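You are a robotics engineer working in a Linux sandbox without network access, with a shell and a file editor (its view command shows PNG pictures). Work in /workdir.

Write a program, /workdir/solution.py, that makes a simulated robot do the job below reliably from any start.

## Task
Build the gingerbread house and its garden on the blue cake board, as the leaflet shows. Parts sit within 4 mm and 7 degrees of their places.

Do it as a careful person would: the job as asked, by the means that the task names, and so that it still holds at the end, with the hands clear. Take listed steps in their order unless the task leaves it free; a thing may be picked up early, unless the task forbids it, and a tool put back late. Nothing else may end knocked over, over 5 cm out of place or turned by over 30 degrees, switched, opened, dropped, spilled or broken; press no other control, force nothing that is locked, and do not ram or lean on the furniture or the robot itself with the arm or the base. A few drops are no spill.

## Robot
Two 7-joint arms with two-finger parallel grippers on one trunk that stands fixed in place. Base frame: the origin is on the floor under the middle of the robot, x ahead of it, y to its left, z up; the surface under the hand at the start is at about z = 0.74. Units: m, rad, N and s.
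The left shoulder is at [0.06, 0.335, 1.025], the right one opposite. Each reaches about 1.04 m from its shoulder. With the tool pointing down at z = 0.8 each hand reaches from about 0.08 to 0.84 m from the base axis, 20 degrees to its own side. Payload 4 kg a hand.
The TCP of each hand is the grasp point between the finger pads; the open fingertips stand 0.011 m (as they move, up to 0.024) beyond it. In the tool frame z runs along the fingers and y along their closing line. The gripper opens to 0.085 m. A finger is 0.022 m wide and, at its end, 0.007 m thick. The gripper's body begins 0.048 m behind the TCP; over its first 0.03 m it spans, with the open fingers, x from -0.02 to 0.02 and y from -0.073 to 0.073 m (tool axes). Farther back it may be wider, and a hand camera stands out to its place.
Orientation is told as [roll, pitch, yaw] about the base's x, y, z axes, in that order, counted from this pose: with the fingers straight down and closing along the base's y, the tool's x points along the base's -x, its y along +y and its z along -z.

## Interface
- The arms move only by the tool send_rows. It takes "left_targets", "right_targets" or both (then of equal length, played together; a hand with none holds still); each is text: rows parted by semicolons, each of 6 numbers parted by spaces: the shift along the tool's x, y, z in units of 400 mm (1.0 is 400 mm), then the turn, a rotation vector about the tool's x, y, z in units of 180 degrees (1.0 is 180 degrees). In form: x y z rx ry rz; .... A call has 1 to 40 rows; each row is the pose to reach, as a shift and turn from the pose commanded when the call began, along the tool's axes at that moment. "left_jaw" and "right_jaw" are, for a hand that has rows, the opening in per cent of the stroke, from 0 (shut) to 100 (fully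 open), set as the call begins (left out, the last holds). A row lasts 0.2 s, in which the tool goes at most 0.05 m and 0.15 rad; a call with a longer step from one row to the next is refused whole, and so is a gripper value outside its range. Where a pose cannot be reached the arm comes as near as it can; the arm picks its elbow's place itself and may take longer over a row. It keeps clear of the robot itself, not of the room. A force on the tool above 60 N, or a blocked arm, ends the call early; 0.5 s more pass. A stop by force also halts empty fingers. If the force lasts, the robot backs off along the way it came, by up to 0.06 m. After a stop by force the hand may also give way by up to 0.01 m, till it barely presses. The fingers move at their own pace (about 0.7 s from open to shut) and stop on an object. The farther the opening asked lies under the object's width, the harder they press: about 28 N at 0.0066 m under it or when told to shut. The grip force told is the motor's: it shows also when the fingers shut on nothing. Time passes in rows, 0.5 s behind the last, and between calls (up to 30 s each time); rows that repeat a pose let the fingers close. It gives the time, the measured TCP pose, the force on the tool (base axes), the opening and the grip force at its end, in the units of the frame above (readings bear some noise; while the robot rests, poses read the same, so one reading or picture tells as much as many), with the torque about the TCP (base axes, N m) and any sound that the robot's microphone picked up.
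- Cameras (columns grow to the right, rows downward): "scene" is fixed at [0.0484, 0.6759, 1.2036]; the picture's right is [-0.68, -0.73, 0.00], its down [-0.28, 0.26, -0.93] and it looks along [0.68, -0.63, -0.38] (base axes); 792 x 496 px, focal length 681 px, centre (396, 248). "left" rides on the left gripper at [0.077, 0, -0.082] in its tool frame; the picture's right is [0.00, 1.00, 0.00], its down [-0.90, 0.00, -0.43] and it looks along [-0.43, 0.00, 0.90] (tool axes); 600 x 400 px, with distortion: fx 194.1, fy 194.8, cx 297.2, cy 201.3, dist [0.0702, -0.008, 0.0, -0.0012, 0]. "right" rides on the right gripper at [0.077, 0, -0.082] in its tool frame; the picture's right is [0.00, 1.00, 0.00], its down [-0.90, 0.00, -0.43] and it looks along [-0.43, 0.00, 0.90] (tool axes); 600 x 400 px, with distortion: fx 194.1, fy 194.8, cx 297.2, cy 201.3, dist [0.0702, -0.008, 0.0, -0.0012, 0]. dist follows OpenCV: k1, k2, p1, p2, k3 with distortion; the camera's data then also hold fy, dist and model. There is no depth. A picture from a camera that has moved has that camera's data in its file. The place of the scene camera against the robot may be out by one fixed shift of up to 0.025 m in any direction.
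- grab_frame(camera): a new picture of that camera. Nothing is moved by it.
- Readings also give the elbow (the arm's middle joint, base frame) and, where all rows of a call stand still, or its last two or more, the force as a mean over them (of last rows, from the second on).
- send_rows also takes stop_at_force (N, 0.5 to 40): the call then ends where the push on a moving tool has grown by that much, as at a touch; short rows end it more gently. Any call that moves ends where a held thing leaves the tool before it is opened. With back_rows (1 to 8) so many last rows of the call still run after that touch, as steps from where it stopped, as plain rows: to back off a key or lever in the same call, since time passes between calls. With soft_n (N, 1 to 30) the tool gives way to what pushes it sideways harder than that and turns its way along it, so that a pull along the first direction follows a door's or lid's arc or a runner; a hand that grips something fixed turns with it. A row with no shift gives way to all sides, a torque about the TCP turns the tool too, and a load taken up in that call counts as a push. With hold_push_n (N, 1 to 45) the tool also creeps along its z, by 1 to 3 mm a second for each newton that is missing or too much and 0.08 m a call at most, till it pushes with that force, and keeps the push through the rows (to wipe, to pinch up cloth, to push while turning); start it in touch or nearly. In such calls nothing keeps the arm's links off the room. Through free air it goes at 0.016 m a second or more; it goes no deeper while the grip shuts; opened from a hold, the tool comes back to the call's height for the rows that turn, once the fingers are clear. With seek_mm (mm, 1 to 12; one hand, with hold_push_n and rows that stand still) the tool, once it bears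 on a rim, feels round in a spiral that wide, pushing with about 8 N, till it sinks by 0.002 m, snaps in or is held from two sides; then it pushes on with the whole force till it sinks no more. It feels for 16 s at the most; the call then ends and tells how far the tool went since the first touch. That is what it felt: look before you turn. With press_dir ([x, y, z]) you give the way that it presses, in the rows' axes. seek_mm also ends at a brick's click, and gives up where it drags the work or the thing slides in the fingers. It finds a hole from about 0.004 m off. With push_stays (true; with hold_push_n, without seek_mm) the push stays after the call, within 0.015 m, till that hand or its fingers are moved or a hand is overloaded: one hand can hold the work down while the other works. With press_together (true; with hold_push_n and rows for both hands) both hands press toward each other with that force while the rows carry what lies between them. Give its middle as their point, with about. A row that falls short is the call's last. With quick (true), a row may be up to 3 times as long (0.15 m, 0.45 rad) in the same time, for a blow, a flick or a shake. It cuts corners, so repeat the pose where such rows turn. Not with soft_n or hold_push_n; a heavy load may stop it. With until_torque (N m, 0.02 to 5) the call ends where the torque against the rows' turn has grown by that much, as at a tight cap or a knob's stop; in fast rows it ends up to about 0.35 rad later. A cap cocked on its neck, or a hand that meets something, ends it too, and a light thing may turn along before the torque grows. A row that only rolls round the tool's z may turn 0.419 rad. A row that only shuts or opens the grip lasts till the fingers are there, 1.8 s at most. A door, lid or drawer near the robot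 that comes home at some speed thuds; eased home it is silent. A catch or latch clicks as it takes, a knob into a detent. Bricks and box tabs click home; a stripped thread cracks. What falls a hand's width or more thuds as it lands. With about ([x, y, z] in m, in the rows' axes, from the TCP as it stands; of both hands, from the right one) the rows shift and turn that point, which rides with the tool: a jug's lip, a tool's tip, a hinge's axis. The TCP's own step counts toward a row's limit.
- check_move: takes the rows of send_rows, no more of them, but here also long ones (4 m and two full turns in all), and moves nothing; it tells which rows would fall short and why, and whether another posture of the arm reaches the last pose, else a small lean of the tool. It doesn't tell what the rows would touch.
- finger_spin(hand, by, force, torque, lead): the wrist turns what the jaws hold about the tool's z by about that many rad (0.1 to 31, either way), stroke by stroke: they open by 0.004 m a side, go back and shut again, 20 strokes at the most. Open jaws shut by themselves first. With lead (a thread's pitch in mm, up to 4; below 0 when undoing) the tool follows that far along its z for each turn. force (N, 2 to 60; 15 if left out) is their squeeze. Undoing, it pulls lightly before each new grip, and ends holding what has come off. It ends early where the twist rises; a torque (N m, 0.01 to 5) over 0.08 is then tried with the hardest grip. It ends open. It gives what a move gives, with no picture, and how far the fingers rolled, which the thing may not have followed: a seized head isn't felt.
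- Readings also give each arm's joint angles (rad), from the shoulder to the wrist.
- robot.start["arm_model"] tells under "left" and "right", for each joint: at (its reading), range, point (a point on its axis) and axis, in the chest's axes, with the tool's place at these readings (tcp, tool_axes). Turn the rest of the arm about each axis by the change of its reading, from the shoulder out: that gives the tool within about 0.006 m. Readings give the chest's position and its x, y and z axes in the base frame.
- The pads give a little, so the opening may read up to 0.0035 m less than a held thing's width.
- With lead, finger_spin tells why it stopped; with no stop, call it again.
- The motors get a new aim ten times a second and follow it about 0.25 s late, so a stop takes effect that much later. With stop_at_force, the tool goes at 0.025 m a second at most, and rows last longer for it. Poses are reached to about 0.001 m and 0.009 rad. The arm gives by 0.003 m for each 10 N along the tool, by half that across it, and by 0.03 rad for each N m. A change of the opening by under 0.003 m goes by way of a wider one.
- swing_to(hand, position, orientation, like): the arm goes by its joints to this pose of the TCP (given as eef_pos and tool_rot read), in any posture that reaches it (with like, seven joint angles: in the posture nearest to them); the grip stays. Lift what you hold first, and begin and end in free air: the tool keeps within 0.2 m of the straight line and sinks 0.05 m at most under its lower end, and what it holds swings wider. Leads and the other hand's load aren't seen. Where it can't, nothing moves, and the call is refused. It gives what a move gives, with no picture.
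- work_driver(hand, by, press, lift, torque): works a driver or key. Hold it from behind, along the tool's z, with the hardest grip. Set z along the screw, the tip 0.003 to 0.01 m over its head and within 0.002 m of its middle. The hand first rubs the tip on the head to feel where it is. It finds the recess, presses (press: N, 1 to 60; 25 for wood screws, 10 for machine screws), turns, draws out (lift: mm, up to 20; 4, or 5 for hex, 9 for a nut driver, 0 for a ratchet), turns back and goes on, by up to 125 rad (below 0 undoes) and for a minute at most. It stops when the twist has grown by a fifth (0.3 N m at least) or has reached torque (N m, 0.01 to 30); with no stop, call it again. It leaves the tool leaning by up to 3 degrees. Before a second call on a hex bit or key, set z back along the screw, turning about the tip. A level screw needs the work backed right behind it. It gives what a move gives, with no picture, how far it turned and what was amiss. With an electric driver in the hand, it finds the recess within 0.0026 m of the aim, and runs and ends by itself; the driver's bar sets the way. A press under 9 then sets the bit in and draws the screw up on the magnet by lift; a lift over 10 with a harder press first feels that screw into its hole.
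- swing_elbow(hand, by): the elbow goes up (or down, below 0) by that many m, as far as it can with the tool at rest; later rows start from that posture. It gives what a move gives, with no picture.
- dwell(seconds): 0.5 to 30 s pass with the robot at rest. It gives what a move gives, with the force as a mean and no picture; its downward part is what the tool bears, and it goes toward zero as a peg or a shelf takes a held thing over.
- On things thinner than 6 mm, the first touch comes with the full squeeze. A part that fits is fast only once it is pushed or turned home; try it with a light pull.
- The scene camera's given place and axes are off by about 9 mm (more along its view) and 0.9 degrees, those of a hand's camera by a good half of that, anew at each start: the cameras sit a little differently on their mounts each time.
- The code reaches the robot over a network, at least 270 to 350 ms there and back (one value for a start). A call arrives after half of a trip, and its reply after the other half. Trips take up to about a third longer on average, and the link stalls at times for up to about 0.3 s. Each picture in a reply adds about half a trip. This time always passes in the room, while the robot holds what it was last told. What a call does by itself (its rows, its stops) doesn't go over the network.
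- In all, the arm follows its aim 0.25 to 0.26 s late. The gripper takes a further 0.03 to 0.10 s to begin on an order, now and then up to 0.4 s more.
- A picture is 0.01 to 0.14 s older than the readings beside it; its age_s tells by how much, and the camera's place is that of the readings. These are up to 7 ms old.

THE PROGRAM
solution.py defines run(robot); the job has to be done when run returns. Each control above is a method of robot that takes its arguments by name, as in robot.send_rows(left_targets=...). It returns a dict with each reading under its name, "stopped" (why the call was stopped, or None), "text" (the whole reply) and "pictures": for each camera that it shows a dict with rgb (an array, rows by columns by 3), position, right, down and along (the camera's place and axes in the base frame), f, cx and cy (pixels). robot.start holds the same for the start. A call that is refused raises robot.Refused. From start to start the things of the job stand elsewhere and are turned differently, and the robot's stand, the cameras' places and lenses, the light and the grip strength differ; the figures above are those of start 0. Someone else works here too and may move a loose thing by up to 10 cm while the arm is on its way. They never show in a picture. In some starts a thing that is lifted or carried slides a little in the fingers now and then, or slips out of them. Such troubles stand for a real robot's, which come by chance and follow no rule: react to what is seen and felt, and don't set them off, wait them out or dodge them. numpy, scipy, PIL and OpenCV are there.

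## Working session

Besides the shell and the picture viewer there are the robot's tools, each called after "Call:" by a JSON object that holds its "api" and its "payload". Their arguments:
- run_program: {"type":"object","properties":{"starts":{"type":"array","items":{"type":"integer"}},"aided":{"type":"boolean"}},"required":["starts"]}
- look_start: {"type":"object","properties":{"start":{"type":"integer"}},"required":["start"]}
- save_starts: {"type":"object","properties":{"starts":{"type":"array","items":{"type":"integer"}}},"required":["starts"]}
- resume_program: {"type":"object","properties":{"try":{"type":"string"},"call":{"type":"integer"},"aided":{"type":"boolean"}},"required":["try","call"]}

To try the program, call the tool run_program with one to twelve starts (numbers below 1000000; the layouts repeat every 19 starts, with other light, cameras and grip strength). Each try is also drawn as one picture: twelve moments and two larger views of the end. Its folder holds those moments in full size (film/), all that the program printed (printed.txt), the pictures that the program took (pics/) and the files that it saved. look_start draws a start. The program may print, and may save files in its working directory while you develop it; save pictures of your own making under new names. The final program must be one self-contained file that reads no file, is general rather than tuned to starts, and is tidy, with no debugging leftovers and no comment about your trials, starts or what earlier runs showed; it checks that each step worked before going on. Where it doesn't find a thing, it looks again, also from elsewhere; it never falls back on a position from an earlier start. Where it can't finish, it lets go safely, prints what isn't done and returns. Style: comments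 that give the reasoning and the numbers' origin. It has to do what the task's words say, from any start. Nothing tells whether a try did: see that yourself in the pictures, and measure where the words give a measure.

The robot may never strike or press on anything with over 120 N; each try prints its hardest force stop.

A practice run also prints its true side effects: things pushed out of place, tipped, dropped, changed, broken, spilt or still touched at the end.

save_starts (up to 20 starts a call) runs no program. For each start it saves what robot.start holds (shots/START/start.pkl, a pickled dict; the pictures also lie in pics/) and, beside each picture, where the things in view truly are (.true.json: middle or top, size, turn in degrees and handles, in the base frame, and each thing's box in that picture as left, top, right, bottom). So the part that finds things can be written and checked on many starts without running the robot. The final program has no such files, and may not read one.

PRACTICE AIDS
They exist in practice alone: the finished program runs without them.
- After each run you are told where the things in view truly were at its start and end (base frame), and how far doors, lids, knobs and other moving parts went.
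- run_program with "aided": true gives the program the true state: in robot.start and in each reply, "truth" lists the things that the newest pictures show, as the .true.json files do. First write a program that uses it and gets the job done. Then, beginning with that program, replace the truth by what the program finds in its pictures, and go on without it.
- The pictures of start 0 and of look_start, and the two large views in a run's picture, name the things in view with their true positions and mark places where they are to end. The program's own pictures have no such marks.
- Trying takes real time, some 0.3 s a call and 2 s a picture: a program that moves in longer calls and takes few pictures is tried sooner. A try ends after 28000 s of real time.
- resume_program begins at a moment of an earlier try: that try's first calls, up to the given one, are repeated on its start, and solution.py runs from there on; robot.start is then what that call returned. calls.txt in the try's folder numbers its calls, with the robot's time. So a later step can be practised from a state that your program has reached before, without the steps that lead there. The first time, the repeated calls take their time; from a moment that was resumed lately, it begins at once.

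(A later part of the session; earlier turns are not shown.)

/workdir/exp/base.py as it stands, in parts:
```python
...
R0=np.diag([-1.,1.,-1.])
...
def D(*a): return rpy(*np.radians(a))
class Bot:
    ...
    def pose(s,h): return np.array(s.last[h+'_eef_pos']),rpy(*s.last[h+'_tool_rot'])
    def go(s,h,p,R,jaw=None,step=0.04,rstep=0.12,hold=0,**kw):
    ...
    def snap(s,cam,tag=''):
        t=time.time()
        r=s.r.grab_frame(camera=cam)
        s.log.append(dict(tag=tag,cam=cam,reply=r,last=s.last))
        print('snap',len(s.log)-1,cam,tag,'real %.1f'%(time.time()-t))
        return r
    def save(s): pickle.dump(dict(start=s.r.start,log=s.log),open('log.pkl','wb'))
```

View /workdir/tmp/a.png

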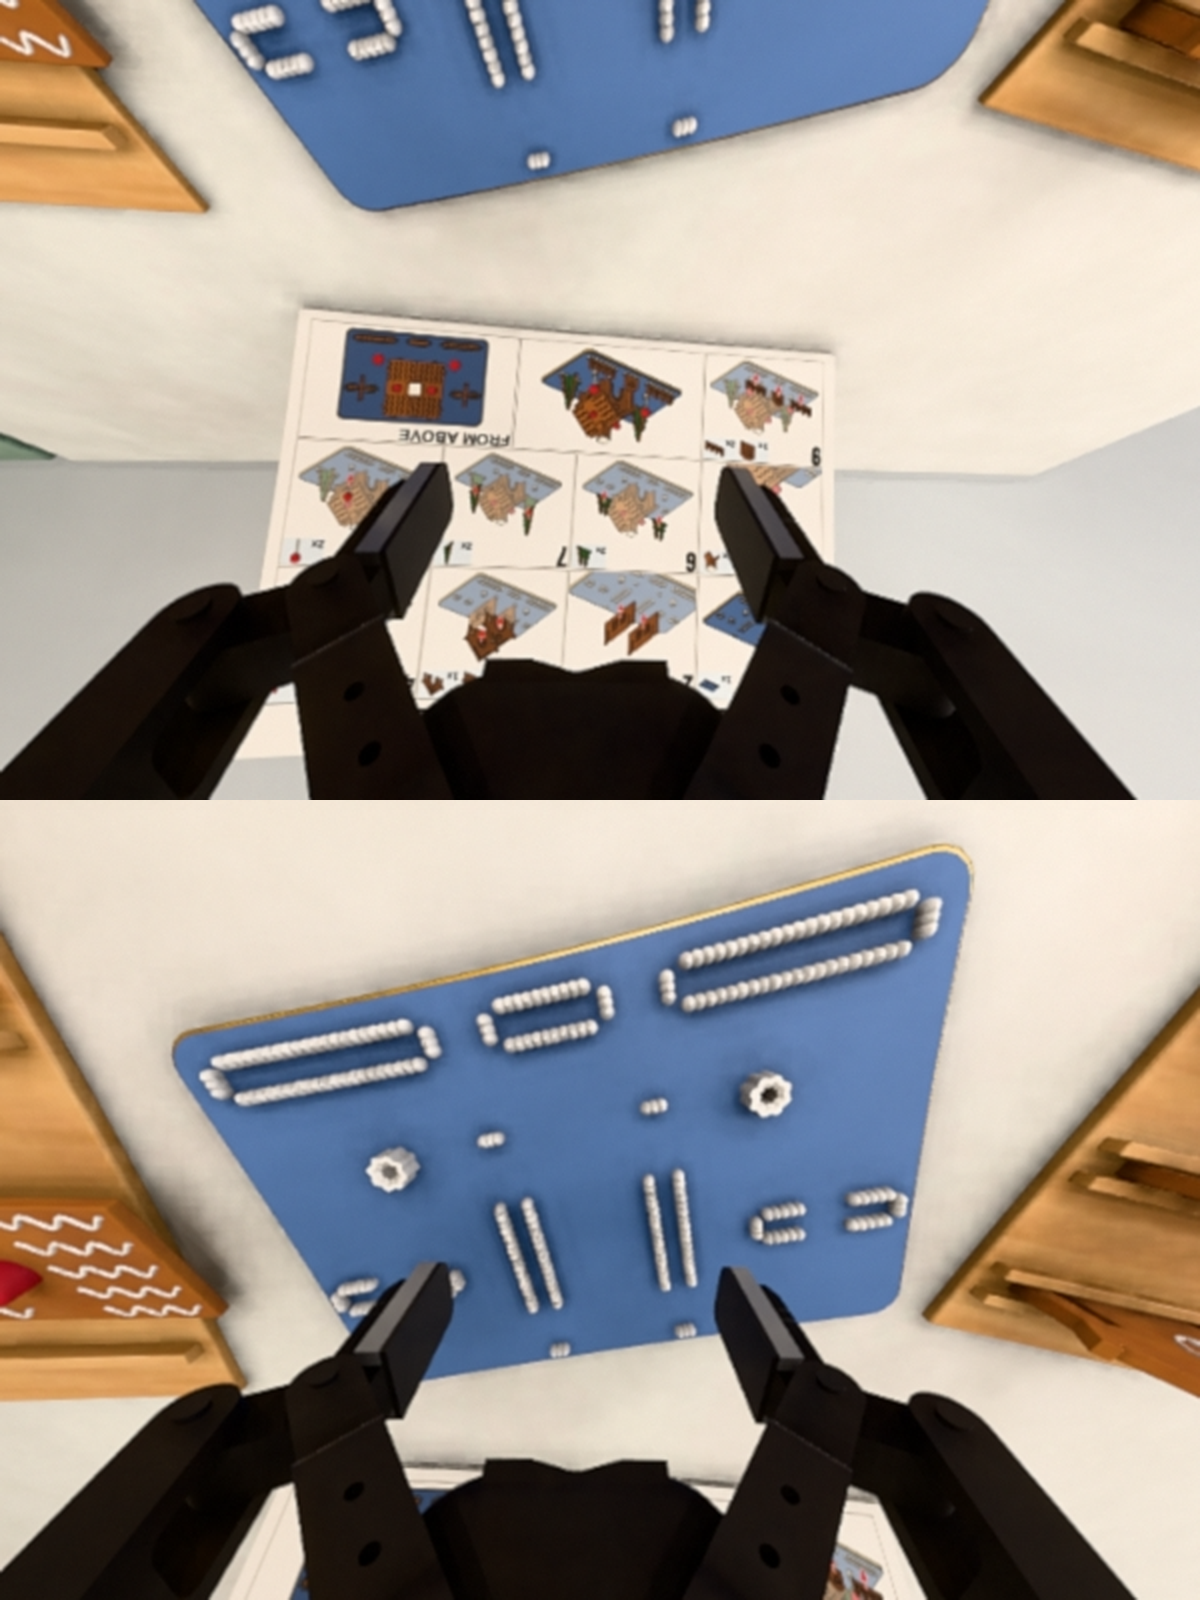

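```bash
cd /workdir; cat > exp/cam.py <<'EOF'
import numpy as np, cv2, pickle
def K(p): return np.array([[p['f'],0,p['cx']],[0,p.get('fy',p['f']),p['cy']],[0,0,1.]])
def Rc(p): return np.array([p['right'],p['down'],p['along']]).T
def ray(p,uv):
    n=cv2.undistortPointsIter(np.array(uv,float).reshape(-1,1,2),K(p),np.array(p.get('dist',np.zeros(5)),float),None,None,(3,50,1e-9)).reshape(-1,2)
    d=np.c_[n,np.ones(len(n))]@Rc(p).T
    return d
def onz(p,uv,z):
    d=ray(p,uv); o=np.array(p['position']); return o+d*((z-o[2])/d[:,2])[:,None]
EOF
python3 -c "
import sys; sys.path.insert(0,'exp')
from cam import *
L=pickle.load(open('runs/003_start4/log.pkl','rb'))
p=L['log'][2]['reply']['pictures']['left']
print(onz(p,[[150,154],[417,177]],0.742))
print(L['log'][2]['reply'].keys(), L['log'][2]['reply']['taken'], p.keys())
s=L['start']['pictures']['scene']
print(onz(s,[[151,323],[248,207]],0.742))
a=onz(p,[[150,154],[417,177]],0.742)
# top corners: intersect scene rays with candidates
for uv in ([156,68],[0,150]):
    d=ray(s,[uv])[0]; o=np.array(s['position'])
    for z in (0.9,0.95,1.0): print(uv,(o+d*(z-o[2])/d[2]).round(3))
for i in range(19):
    d=pickle.load(open(f'shots/{i}/start.pkl','rb')); q=d['pictures']
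    print(i,d['chest position'],d['left_eef_pos'],d['right_eef_pos'],q['scene']['position'],q['scene']['f'],q['left']['f'],q['left']['dist'],q['right']['f'])
"
```

```text
[[ 0.75120667 -0.20834542  0.742     ]
 [ 0.79855402  0.19870739  0.742     ]]
dict_keys(['stopped', 'text', 'taken', 'truth', 'pictures'])  dict_keys(['position', 'right', 'down', 'along', 'f', 'cx', 'cy', 'fy', 'dist', 'model', 'age_s', 'rgb'])
[[ 0.78736207  0.18862858  0.742     ]
 [ 0.7503661  -0.18219537  0.742     ]]
[156, 68] [ 1.089 -0.619  0.9  ]
[156, 68] [ 0.995 -0.423  0.95 ]
[156, 68] [ 0.901 -0.228  1.   ]
[0, 150] [ 1.124 -0.062  0.9  ]
[0, 150] [1.026 0.059 0.95 ]
[0, 150] [0.927 0.179 1.   ]
0 [0.0, 0.0002, 1.0249] [0.4345, 0.1508, 1.0658] [0.5414, -0.3164, 1.0003] [0.0484 0.6759 1.2036] 681.4 194.1 [ 0.0702 -0.008   0.     -0.0012  0.    ] 194.1
1 [0.0001, -0.0001, 1.0248] [0.4555, 0.2969, 1.0542] [0.5102, -0.1878, 1.0214] [ 0.1898 -0.7941  1.1248] 657.4 194.1 [ 0.0702 -0.008   0.     -0.0012  0.    ] 194.1
2 [0.0001, 0.0, 1.0248] [0.5025, 0.2068, 1.0342] [0.5015, -0.2096, 1.0598] [ 0.4395 -0.8046  1.1456] 681.4 194.1 [ 0.0702 -0.008   0.     -0.0012  0.    ] 194.1
3 [0.0001, -0.0, 1.0248] [0.5087, 0.1901, 1.0326] [0.4986, -0.2167, 1.0552] [-0.0312  0.777   1.1326] 681.4 194.1 [ 0.0702 -0.008   0.     -0.0012  0.    ] 194.1
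4 [-0.0001, 0.0, 1.0246] [0.4491, 0.0974, 1.0376] [0.4496, -0.3051, 1.0365] [0.3916 0.8322 1.2707] 584.2 194.1 [ 0.0702 -0.008   0.     -0.0012  0.    ] 194.1
5 [0.0001, -0.0, 1.0247] [0.4865, 0.2425, 1.0031] [0.4952, -0.2242, 1.0146] [0.1637 0.8968 1.0973] 681.4 194.1 [ 0.0702 -0.008   0.     -0.0012  0.    ] 194.1
6 [-0.0001, -0.0001, 1.0248] [0.4696, 0.2742, 1.0179] [0.4332, -0.1538, 1.0754] [ 0.2548 -0.8263  1.2659] 575.2 194.1 [ 0.0702 -0.008   0.     -0.0012  0.    ] 194.1
7 [0.0002, 0.0, 1.0248] [0.5191, 0.1607, 1.021] [0.4927, -0.23, 1.0392] [-0.0205 -0.8211  1.0617] 681.4 194.1 [ 0.0702 -0.008   0.     -0.0012  0.    ] 194.1
8 [0.0001, 0.0, 1.0249] [0.4364, 0.1455, 1.0821] [0.4727, -0.2682, 1.0667] [0.2934 0.8387 1.0722] 681.4 194.1 [ 0.0702 -0.008   0.     -0.0012  0.    ] 194.1
9 [0.0001, -0.0, 1.0248] [0.5027, 0.2063, 1.0579] [0.4934, -0.2282, 0.9879] [0.4711 0.9017 1.2723] 575.3 194.1 [ 0.0702 -0.008   0.     -0.0012  0.    ] 194.1
10 [-0.0001, -0.0, 1.0247] [0.4476, 0.1051, 1.0402] [0.4583, -0.2922, 1.0209] [0.3654 1.1273 1.2808] 681.4 194.1 [ 0.0702 -0.008   0.     -0.0012  0.    ] 194.1
11 [-0.0, -0.0001, 1.0247] [0.4997, 0.2138, 1.0346] [0.5335, -0.3295, 1.0032] [0.1941 0.8874 1.2135] 649.0 194.1 [ 0.0702 -0.008   0.     -0.0012  0.    ] 194.1
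12 [-0.0001, -0.0001, 1.0248] [0.5156, 0.1712, 0.9918] [0.4766, -0.2614, 1.0755] [0.2921 1.2381 1.2877] 681.4 194.1 [ 0.0702 -0.008   0.     -0.0012  0.    ] 194.1
13 [0.0, 0.0002, 1.0249] [0.4858, 0.2438, 1.0371] [0.5238, -0.1428, 0.9919] [0.0165 0.7684 1.0846] 681.4 194.1 [ 0.0702 -0.008   0.     -0.0012  0.    ] 194.1
14 [-0.0001, -0.0, 1.0248] [0.4937, 0.2273, 1.0495] [0.4924, -0.2301, 1.0309] [0.196  1.171  1.3062] 681.4 194.1 [ 0.0702 -0.008   0.     -0.0012  0.    ] 194.1
15 [-0.0001, -0.0, 1.0249] [0.4417, 0.1283, 1.0751] [0.5096, -0.3655, 1.0284] [0.3333 0.7896 1.1346] 640.0 194.1 [ 0.0702 -0.008   0.     -0.0012  0.    ] 194.1
16 [0.0, 0.0001, 1.0247] [0.5513, 0.424, 1.0098] [0.5307, -0.1172, 1.0173] [0.0547 0.7996 1.2596] 681.4 194.1 [ 0.0702 -0.008   0.     -0.0012  0.    ] 194.1
17 [-0.0001, 0.0, 1.0246] [0.4918, 0.2314, 0.997] [0.4295, -0.1642, 1.0864] [ 0.2928 -0.7825  1.2147] 589.2 194.1 [ 0.0702 -0.008   0.     -0.0012  0.    ] 194.1
18 [-0.0001, 0.0, 1.0248] [0.4893, 0.2368, 1.0126] [0.5143, -0.1763, 0.9787] [0.2664 0.8694 1.2886] 681.4 194.1 [ 0.0702 -0.008   0.     -0.0012  0.    ] 194.1
```

```bash
cd /workdir; cat >> exp/base.py <<'EOF'
def to_rpy(R): return Rot.from_matrix(R@R0.T).as_euler('xyz')
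def swing(b,h,p,R,like=None):
    a=dict(like=list(like)) if like is not None else {}
    b.last=b.r.swing_to(hand=h,position=list(map(float,p)),orientation=list(map(float,to_rpy(R))),**a)
    b.cmd[h]=b.pose(h); print('swing',h,b.cmd[h][0],b.last[h+'_joint angles'],b.last['stopped'],b.last['time'])
def axes(z,x):
    z=np.array(z,float); z/=np.linalg.norm(z); x=np.array(x,float); x-=z*(x@z); x/=np.linalg.norm(x)
    return np.c_[x,np.cross(z,x),z]
def lookfrom(cam,R): return np.array(cam)-R@np.array([0.077,0,-0.082])
EOF
cat > exp/e2.py <<'EOF'
def run(robot):
    try: run2(robot)
    finally: B.save()
def run2(robot):
    global B
    b=B=Bot(robot)
    T=robot.start['truth']
    # right tray close-ups
    for p,R in (([0.47,-0.33,0.86],D(0,0,0)),([0.62,-0.33,0.85],D(0,0,0)),([0.62,-0.27,0.82],D(0,0,90)),([0.44,-0.5,0.83],D(0,0,90)),([0.44,-0.52,0.83],D(0,0,0)),([0.42,-0.14,0.81],D(0,0,0))):
        b.go('right',p,R,hold=1); b.snap('right','tray')
    b.go('right',[0.45,-0.3,1.0],D(0,0,0))
    b.go('left',[0.45,0.3,1.0],D(0,0,0))
    c=np.array([0.549,-0.011,0.75])
    for R,d in ((D(0,0,0),(0,0,.09)),(D(0,0,90),(0,0,.09)),(D(0,0,180),(0,0,.09)),(D(35,0,0)@D(0,0,0).T@D(0,0,90),(0,0,0.06)),(D(0,-35,0),(0,0,0.06))):
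        b.go('right',c+d,R,hold=1); b.snap('right','board')
    b.go('right',[0.45,-0.3,1.0],D(0,0,0))
    # leaflet
    R=D(0,-42,-6)
    for cam in ([0.675,0.14,0.90],[0.66,0.01,0.90],[0.645,-0.12,0.90],[0.68,-0.12,0.97],[0.695,0.01,0.97],[0.71,0.14,0.97],[0.745,0.14,1.04],[0.73,0.01,1.04],[0.715,-0.12,1.04]):
        b.go('left',lookfrom(cam,R),R,hold=1); b.snap('left','leaf')
    b.go('left',[0.55,0.0,0.95],D(0,0,0))
    for cam,R in (([0.40,0.0,0.84],D(0,-35,13)),([0.41,-0.10,0.83],D(0,-35,13)),([0.39,0.06,0.83],D(0,-35,13)),([0.5,0.06,0.83],D(0,-20,13))):
        b.go('left',lookfrom(cam,R),R,hold=1); b.snap('left','board')
    b.go('left',[0.5,0.1,0.95],D(0,0,77))
    for p in ([0.5,0.33,0.95],[0.5,0.33,0.89]):
        b.go('left',p,D(0,0,77),hold=1); b.snap('left','rack')
    b.go('left',[0.5,0.33,0.95],D(0,0,77))
    Rr=axes([0,0.985,-0.17],[0,0.17,0.985])
    swing(b,'right',[0.5,-0.15,0.92],Rr)
    b.go('right',[0.5,-0.05,0.88],Rr)
    done=set()
    for t in T:
        if t['centre'][1]<0.2 or t['name'] in done: continue
        done.add(t['name'])
        R=D(0,0,t['yaw']+180); p=np.array(t['centre']); top=t['foot_top_z'][1]; p[2]=top-0.010
        b.go('left',[p[0],p[1],0.96],R,jaw=30)
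        b.go('left',p+[0,0,0.03],R,hold=1); b.snap('left','pre '+t['name'])
        b.go('left',p,R,step=0.01,hold=1)
        b.go('left',p,R,jaw=0,hold=5); b.snap('left','grip '+t['name'])
        b.go('left',p+[0,0,0.03],R,step=0.01)
        b.go('left',[p[0],p[1],0.99],R); b.snap('left','held '+t['name'])
        h=t['size'][2]
        for yaw in (0,180):
            b.go('left',[0.5,0.0,0.96+h/2-0.01],D(0,0,yaw),hold=1); b.snap('right','show %d '%yaw+t['name'])
        b.go('left',[p[0],p[1],0.99],R)
        b.go('left',p+[0,0,0.02],R,hold=1)
        b.go('left',p-[0,0,0.004],R,step=0.005,stop_at_force=5); print(b.last['text'][-300:])
        b.go('left',*b.cmd['left'],jaw=30,hold=3)
        b.go('left',[p[0],p[1],0.96],R)
EOF
cat exp/base.py exp/e2.py > solution.py
```

```text
(no output)
```

Call:
{"api": "run_program", "payload": {"starts": [4], "aided": true}}

```text
start 4: the program ran to its end; ended at 267 s after 150 calls; force stops 0; side effects: none; picture: runs/004_start4/film.png
truly, at the start (base frame, m): blue cake board middle [0.549, -0.011, 0.752], turned -77.0 degrees; gingerbread door gable middle [0.543, 0.272, 0.797], turned -103.0 degrees; gingerbread window gable middle [0.606, 0.257, 0.797], turned -103.0 degrees; gingerbread wall middle [0.416, 0.302, 0.776], turned -103.0 degrees; forked tree half middle [0.447, 0.434, 0.78], turned -103.0 degrees; pointed tree half middle [0.574, 0.404, 0.795], turned -103.0 degrees; gingerbread fence middle [0.48, -0.283, 0.766], turned -90.0 degrees; gingerbread roof panel middle [0.584, -0.263, 0.769], turned -179.0 degrees; lollipop middle [0.379, -0.137, 0.748], turned -117.0 degrees; gingerbread wall middle [0.48, 0.287, 0.776], turned -103.0 degrees; forked tree half middle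 [0.511, 0.419, 0.78], turned -103.0 degrees; pointed tree half middle [0.637, 0.389, 0.795], turned -103.0 degrees; gingerbread fence middle [0.48, -0.407, 0.766], turned -90.0 degrees; gingerbread roof panel middle [0.675, -0.454, 0.763], turned 171.0 degrees; lollipop middle [0.511, -0.547, 0.748], turned 133.0 degrees; gingerbread gate middle [0.41, -0.257, 0.77], turned -90.0 degrees
truly, at the end (base frame, m): blue cake board middle [0.549, -0.011, 0.752], turned -77.0 degrees; gingerbread door gable middle [0.543, 0.271, 0.797], turned -103.0 degrees; gingerbread window gable middle [0.606, 0.257, 0.797], turned -103.0 degrees; gingerbread wall middle [0.416, 0.302, 0.776], turned -103.0 degrees; forked tree half middle [0.448, 0.433, 0.78], turned -103.0 degrees; pointed tree half middle [0.575, 0.403, 0.795], turned -103.0 degrees; gingerbread fence middle [0.48, -0.283, 0.766], turned -90.0 degrees; gingerbread roof panel middle [0.584, -0.263, 0.769], turned -179.0 degrees; lollipop middle [0.379, -0.137, 0.748], turned -117.0 degrees; gingerbread wall middle [0.48, 0.287, 0.776], turned -103.0 degrees; forked tree half middle [0.511, 0.419, 0.78], turned -103.0 degrees; pointed tree half middle [0.637, 0.389, 0.795], turned -103.0 degrees; gingerbread roof panel middle [0.675, -0.454, 0.763], turned 171.0 degrees; gingerbread gate middle [0.41, -0.257, 0.77], turned -90.0 degrees; gingerbread chimney middle [0.394, -0.531, 0.763], turned -74.0 degrees; cooling rack middle [0.526, 0.33, 0.748], turned -103.0 degrees
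rr [ 1.2 -1.3  0.9] 0.0029 stop None pics [] t 237.1 real 1.5 q [0.061, 0.733, 0.337, 1.546, -0.279, 0.911, 2.166] F [-0.3, 0.6, -0.5] w 0.0256
go left [0.574 0.404 0.832] err [ 1.2 -1.3  1.2] 0.0029 stop None pics [] t 239.5 real 4.5 q [0.061, 0.731, 0.337, 1.546, -0.279, 0.911, 2.166] F [-0.2, -0.1, 0.3] w 0.007
snap 47 left grip pointed tree half real 2.3
go left [0.574 0.404 0.862] err [ 1.3 -1.5 -1.2] 0.0029 stop None pics [] t 242.6 real 4.4 q [0.065, 0.691, 0.342, 1.518, -0.258, 0.977, 2.149] F [0.3, -0.1, -0.2] w 0.007
go left [0.574 0.404 0.99 ] err [ 1.6 -2.7 -1.1] 0.0022 stop None pics [] t 244.2 real 3.1 q [0.086, 0.557, 0.386, 1.312, -0.204, 1.312, 2.098] F [-0.3, 0.3, -1.0] w 0.007
snap 48 left held pointed tree half real 2.4
go left [0.5   0.    0.997] err [ 0.7 -1.5 -1.8] 0.001 stop None pics [] t 249.0 real 9.1 q [0.648, 0.616, 0.01, 1.157, -0.007, 1.368, 2.506] F [0.3, 0.4, 0.0] w 0.007
snap 49 right show 0 pointed tree half real 2.0
go left [0.5   0.    0.997] err [ 0.9 -1.7 -0.9] 0.0032 stop None pics [] t 256.1 real 15.2 q [1.0, 0.679, 0.719, 1.171, -0.431, 1.44, -0.344] F [0.1, 0.2, 0.1] w 0.007
snap 50 right show 180 pointed tree half real 2.2
go left [0.574 0.404 0.99 ] err [ 2.3 -0.7  0.8] 0.0022 stop None pics [] t 260.5 real 8.3 q [0.063, 0.557, 0.358, 1.302, -0.194, 1.318, 2.091] F [-1.2, -0.3, -0.6] w 0.007
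go left [0.574 0.404 0.852] err [ 2.  -2.1 -0.3] 0.0053 stop None pics [] t 262.3 real 4.4 q [0.052, 0.703, 0.321, 1.524, -0.251, 0.956, 2.147] F [-0.3, 0.1, 0.4] w 0.007
go left [0.574 0.404 0.828] err [ 1.7 -2.4 14. ] 0.0057 stop stopped in row 4 (left hand): the force on the tool changed by as much as was asked; the commanded pose now lies on the row's line, as far along as the tool got pics [] t 264.0 real 3.3 q [0.047, 0.716, 0.312, 1.536, -0.253, 0.93, 2.149] F [-0.4, 0.1, 0.3] w 0.007
bout the tool's z of: [1.92, -5.934]
chest position: [-0.0001, 0.0, 1.0246]
chest axes: [[1.0, 0.0, 0.0], [0.0, 1.0, 0.0], [0.0, 0.0, 1.0]]
stopped in row 4 (left hand): the force on the tool changed by as much as was asked; the commanded pose now lies on the row's line, as far along as the tool got
go left [0.5757 0.4016 0.842 ] err [0.1 0.1 0.1] 0.002 stop None pics [] t 265.9 real 3.7 q [0.047, 0.717, 0.312, 1.534, -0.253, 0.932, 2.147] F [-0.2, 0.0, -0.4] w 0.0255
go left [0.574 0.404 0.96 ] err [-0.8  1.8 -1.3] 0.0043 stop None pics [] t 267.3 real 2.7 q [0.059, 0.576, 0.351, 1.377, -0.199, 1.225, 2.101] F [-0.5, 0.2, 0.1] w 0.0255
```

```bash
cd /workdir; cat > exp/mont.py <<'EOF'
import sys,pickle,numpy as np,cv2
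def mont(ims,cols,path,scale=1,labels=None):
    ims=[cv2.resize(np.ascontiguousarray(i),None,fx=scale,fy=scale,interpolation=cv2.INTER_CUBIC if scale>=1 else cv2.INTER_AREA) for i in ims]
    h=max(i.shape[0] for i in ims); w=max(i.shape[1] for i in ims); rows=-(-len(ims)//cols)
    o=np.zeros((rows*h,cols*w,3),np.uint8)
    for k,i in enumerate(ims):
        i=i.copy()
        if labels: cv2.putText(i,str(labels[k]),(4,14),0,0.5,(255,0,255),1)
        o[k//cols*h:k//cols*h+i.shape[0],k%cols*w:k%cols*w+i.shape[1]]=i
    cv2.imwrite(path,o[...,::-1])
EOF
python3 -c "
import sys; sys.path.insert(0,'exp')
from mont import *
L=pickle.load(open('runs/004_start4/log.pkl','rb'))['log']
im=lambda i: L[i]['reply']['pictures'][L[i]['cam']]['rgb']
print([(i,l['tag']) for i,l in enumerate(L)])
mont([im(i)[::-1,::-1][130:,60:540] for i in (11,12,13,16,15,14,17,18,19)],3,'tmp/a.png',1.3)
sh=[i for i,l in enumerate(L) if l['tag'].startswith('show')]
mont([im(i)[::-1,::-1][130:,130:470] for i in sh],4,'tmp/b.png',1.3)
"; grep -n "stop stopped" runs/004_start4/printed.txt | cut -c1-120
```

```text
[(0, 'tray'), (1, 'tray'), (2, 'tray'), (3, 'tray'), (4, 'tray'), (5, 'tray'), (6, 'board'), (7, 'board'), (8, 'board'), (9, 'board'), (10, 'board'), (11, 'leaf'), (12, 'leaf'), (13, 'leaf'), (14, 'leaf'), (15, 'leaf'), (16, 'leaf'), (17, 'leaf'), (18, 'leaf'), (19, 'leaf'), (20, 'board'), (21, 'board'), (22, 'board'), (23, 'board'), (24, 'rack'), (25, 'rack'), (26, 'pre gingerbread door gable'), (27, 'grip gingerbread door gable'), (28, 'held gingerbread door gable'), (29, 'show 0 gingerbread door gable'), (30, 'show 180 gingerbread door gable'), (31, 'pre gingerbread window gable'), (32, 'grip gingerbread window gable'), (33, 'held gingerbread window gable'), (34, 'show 0 gingerbread window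 gable'), (35, 'show 180 gingerbread window gable'), (36, 'pre gingerbread wall'), (37, 'grip gingerbread wall'), (38, 'held gingerbread wall'), (39, 'show 0 gingerbread wall'), (40, 'show 180 gingerbread wall'), (41, 'pre forked tree half'), (42, 'grip forked tree half'), (43, 'held forked tree half'), (44, 'show 0 forked tree half'), (45, 'show 180 forked tree half'), (46, 'pre pointed tree half'), (47, 'grip pointed tree half'), (48, 'held pointed tree half'), (49, 'show 0 pointed tree half'), (50, 'show 180 pointed tree half')]
76:go left [0.543 0.272 0.832] err [-0.2  0.3  2.9] 0.002 stop stopped in row 5 (left hand): the force on the tool chang
98:go left [0.606 0.257 0.832] err [-1.2  0.7 13.2] 0.0029 stop stopped in row 5 (left hand): the force on the tool chan
120:go left [0.416 0.302 0.79 ] err [-0.3 -1.4  7.2] 0.0062 stop stopped in row 5 (left hand): the force on the tool cha
142:go left [0.447 0.434 0.798] err [ 2.   0.3 13.1] 0.002 stop stopped in row 4 (left hand): the force on the tool chan
164:go left [0.574 0.404 0.828] err [ 1.7 -2.4 14. ] 0.0057 stop stopped in row 4 (left hand): the force on the tool cha
```

View /workdir/tmp/a.png

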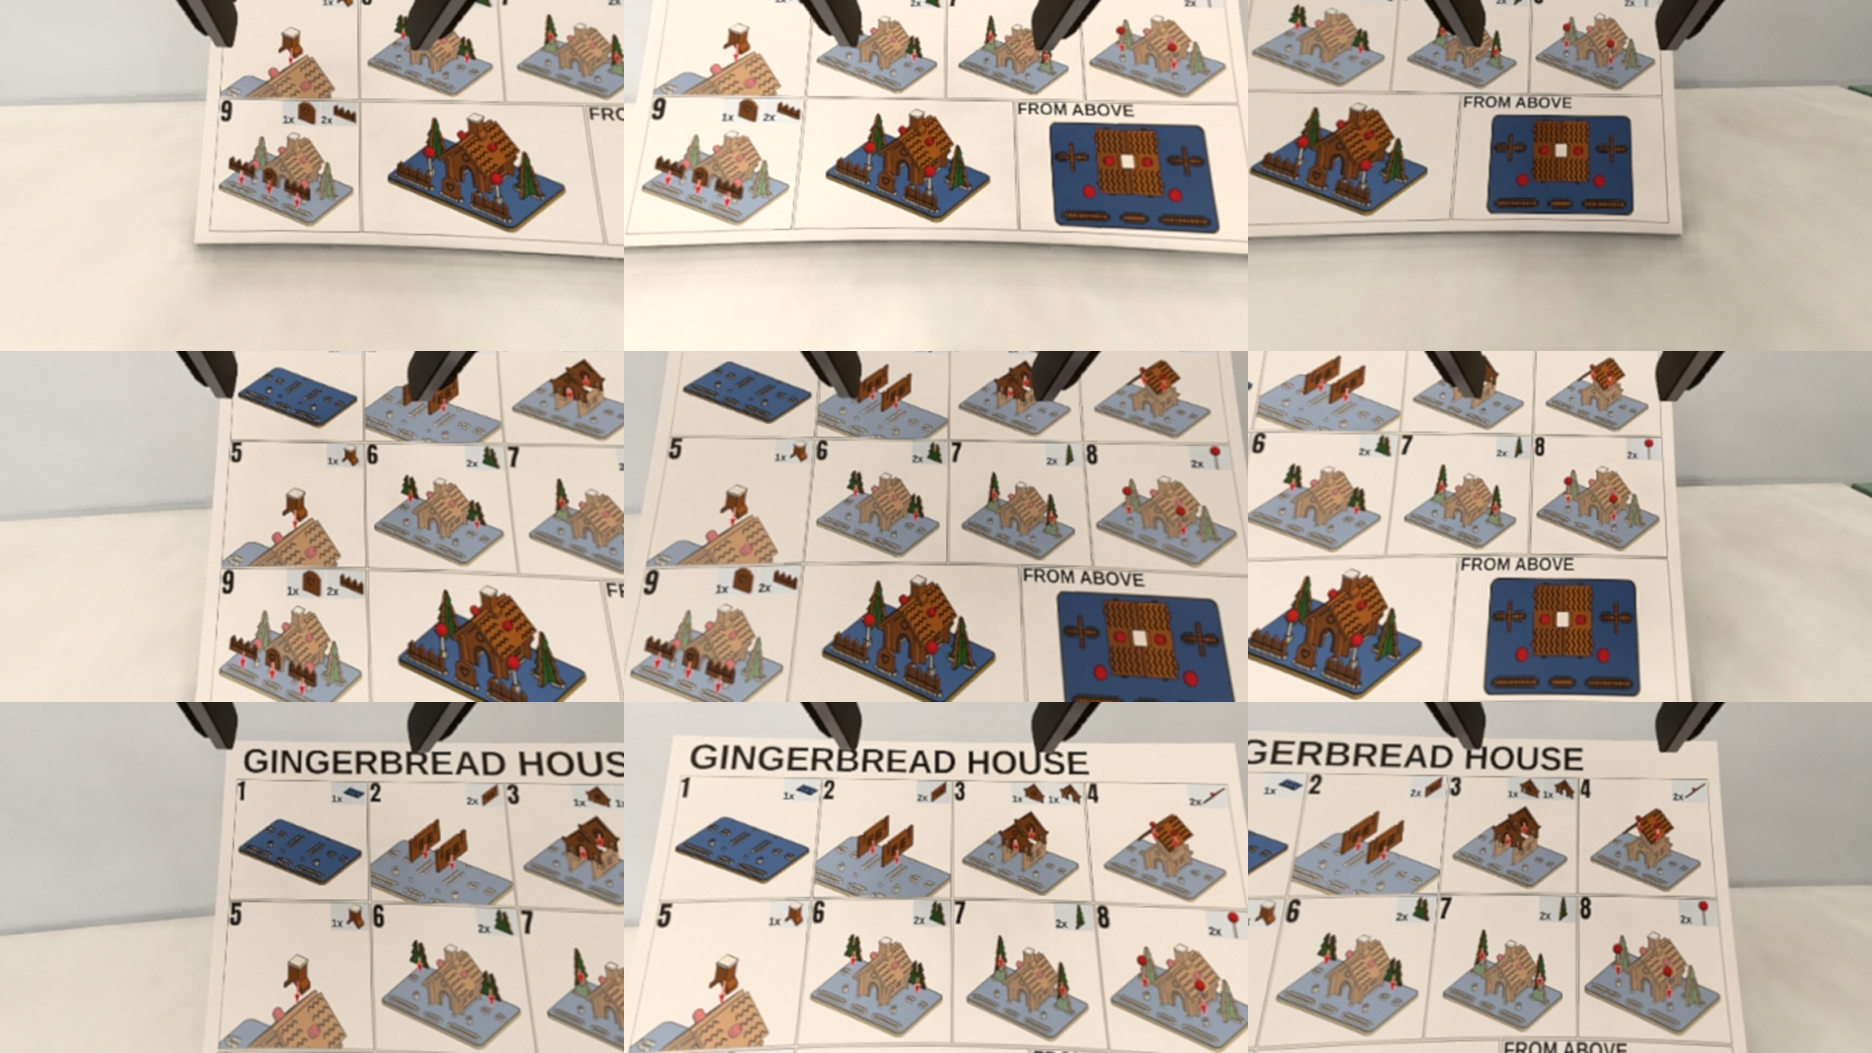

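View /workdir/tmp/b.png

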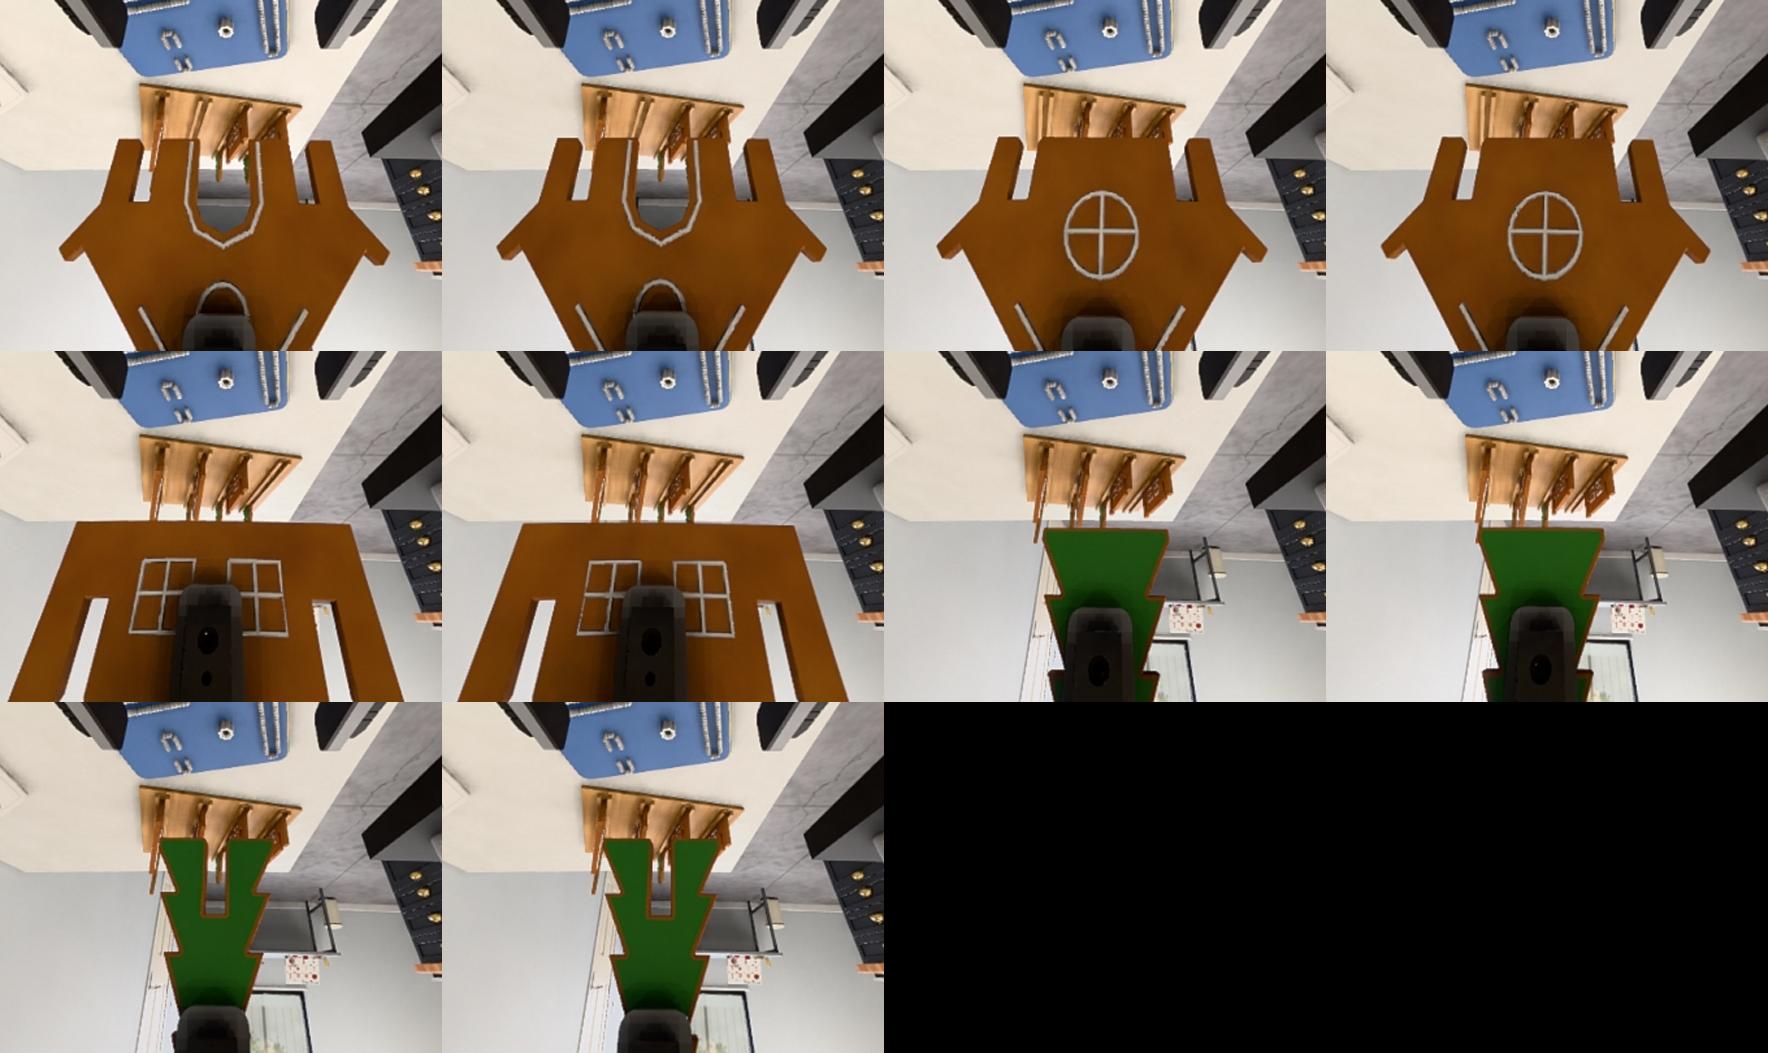

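```bash
cd /workdir; python3 -c "
import sys; sys.path.insert(0,'exp')
from mont import *
L=pickle.load(open('runs/004_start4/log.pkl','rb'))['log']
im=lambda i: L[i]['reply']['pictures'][L[i]['cam']]['rgb']
mont([im(i)[:300] for i in (0,1,2,3,4,5,20,22,23)],3,'tmp/a.png',1.05)
mont([im(i) for i in (24,25,26,28,36,38,41,43,48)],3,'tmp/b.png',1)
"
```

```text
(no output)
```

View /workdir/tmp/a.png

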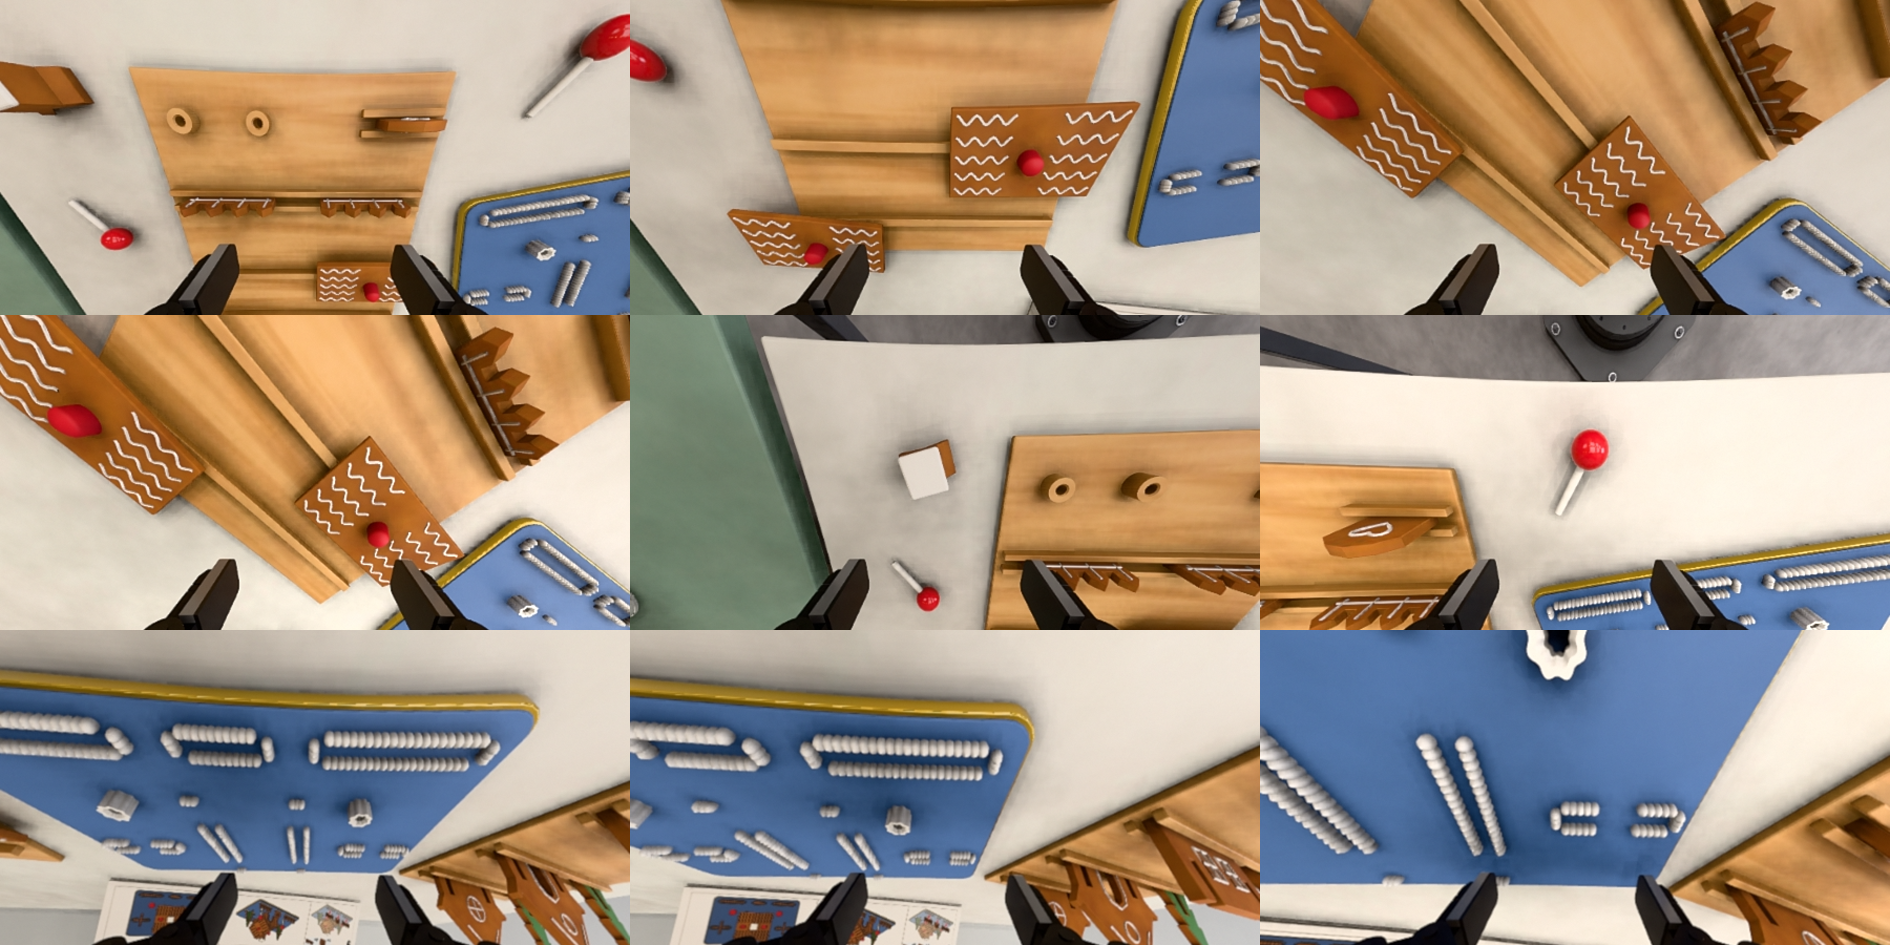

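View /workdir/tmp/b.png

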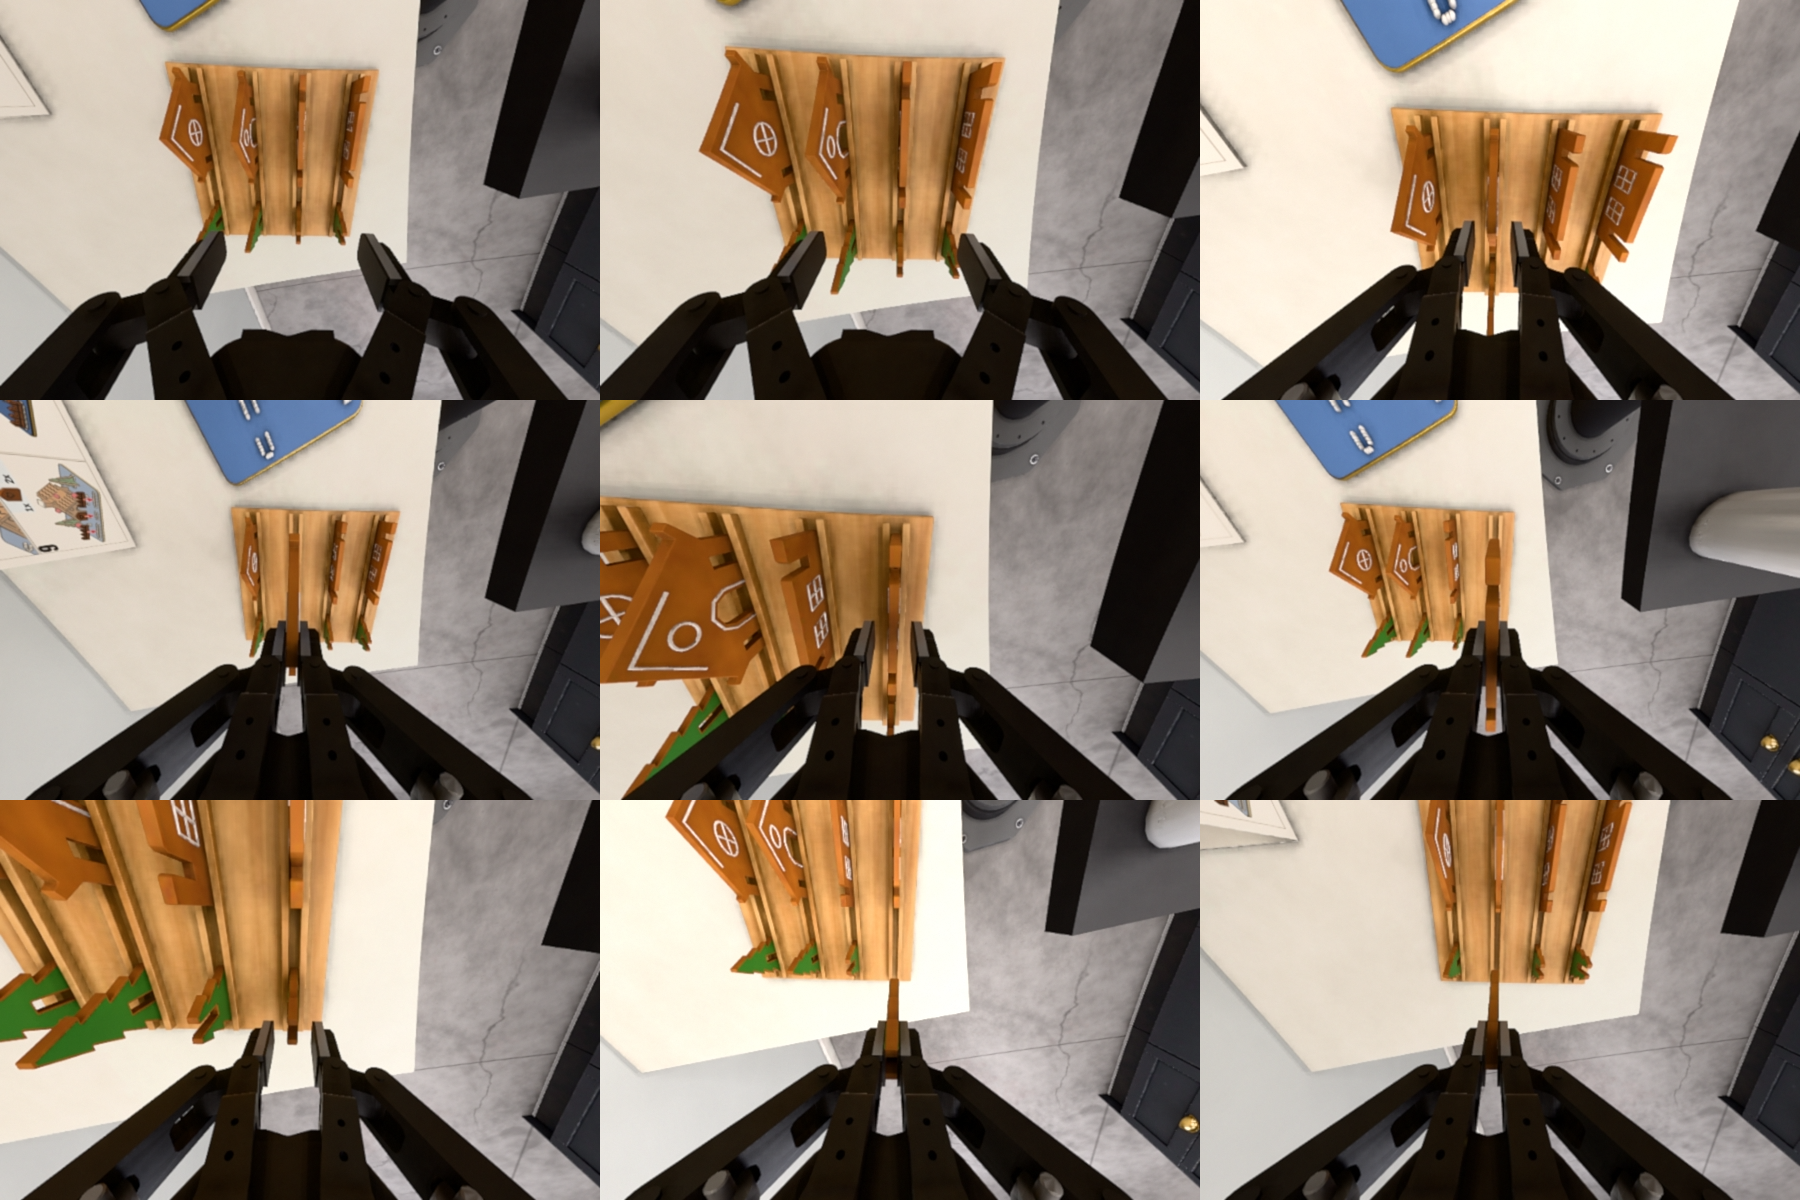

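```bash
cd /workdir; cat > exp/e3.py <<'EOF'
def run(robot):
    b=Bot(robot)
    T=robot.start['truth']
    c=np.array([t['centre'] for t in T if 'board' in t['name']][0])
    def err(h,p,R):
        pm,Rm=b.pose(h); return pm-p, Rot.from_matrix(Rm@R.T).as_rotvec()
    out=[]
    for h,sg in (('left',1),('right',-1)):
        o='right' if h=='left' else 'left'
        b.go(o,[0.42,-sg*0.38,1.03],D(0,0,0))
        for k,(R,d) in enumerate(((D(0,0,0),(0.02,0,.11)),(D(0,0,sg*90),(0,0,.11)),(D(0,0,sg*180),(-0.03,0,.11)),(D(0,-35,0),(0,0,0.08)))):
            p=c+d
            b.go(h,p,R); b.snap(h,'board')
            if k in (1,2):
                for it in range(3):
                    e,w=err(h,p,R); out.append('%s corr%d %s %s'%(h,it,(e*1e3).round(1),(w*1e3).round(1)))
                    pc,Rc=b.cmd[h]
                    b.go(h,pc-e,Rot.from_rotvec(-w).as_matrix()@Rc)
                e,w=err(h,p,R); out.append('%s final %s %s'%(h,(e*1e3).round(1),(w*1e3).round(1)))
                for dz in (2,2,4,8,8):
                    pc,Rc=b.cmd[h]; p=p-[0,0,dz/1000]
                    b.go(h,pc-[0,0,dz/1000],Rc,step=0.004,**(dict(stop_at_force=4) if k==2 else {}))
                    e,w=err(h,p,R); out.append('%s down%d %s %s'%(h,dz,(e*1e3).round(1),(w*1e3).round(1)))
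                for dx in (0.5,0.5,0.5,-0.5,-0.5,-0.5):
                    pc,Rc=b.cmd[h]; p=p+[dx/1000,dx/1000,0]
                    b.go(h,pc+[dx/1000,dx/1000,0],Rc)
                    e,w=err(h,p,R); out.append('%s side%.1f %s %s'%(h,dx,(e*1e3).round(1),(w*1e3).round(1)))
        b.go(h,[0.42,sg*0.38,1.03],D(0,0,0))
    b.save()
    open('out.txt','w').write('\n'.join(out))
EOF
cat exp/base.py exp/e3.py > solution.py
```

```text
(no output)
```

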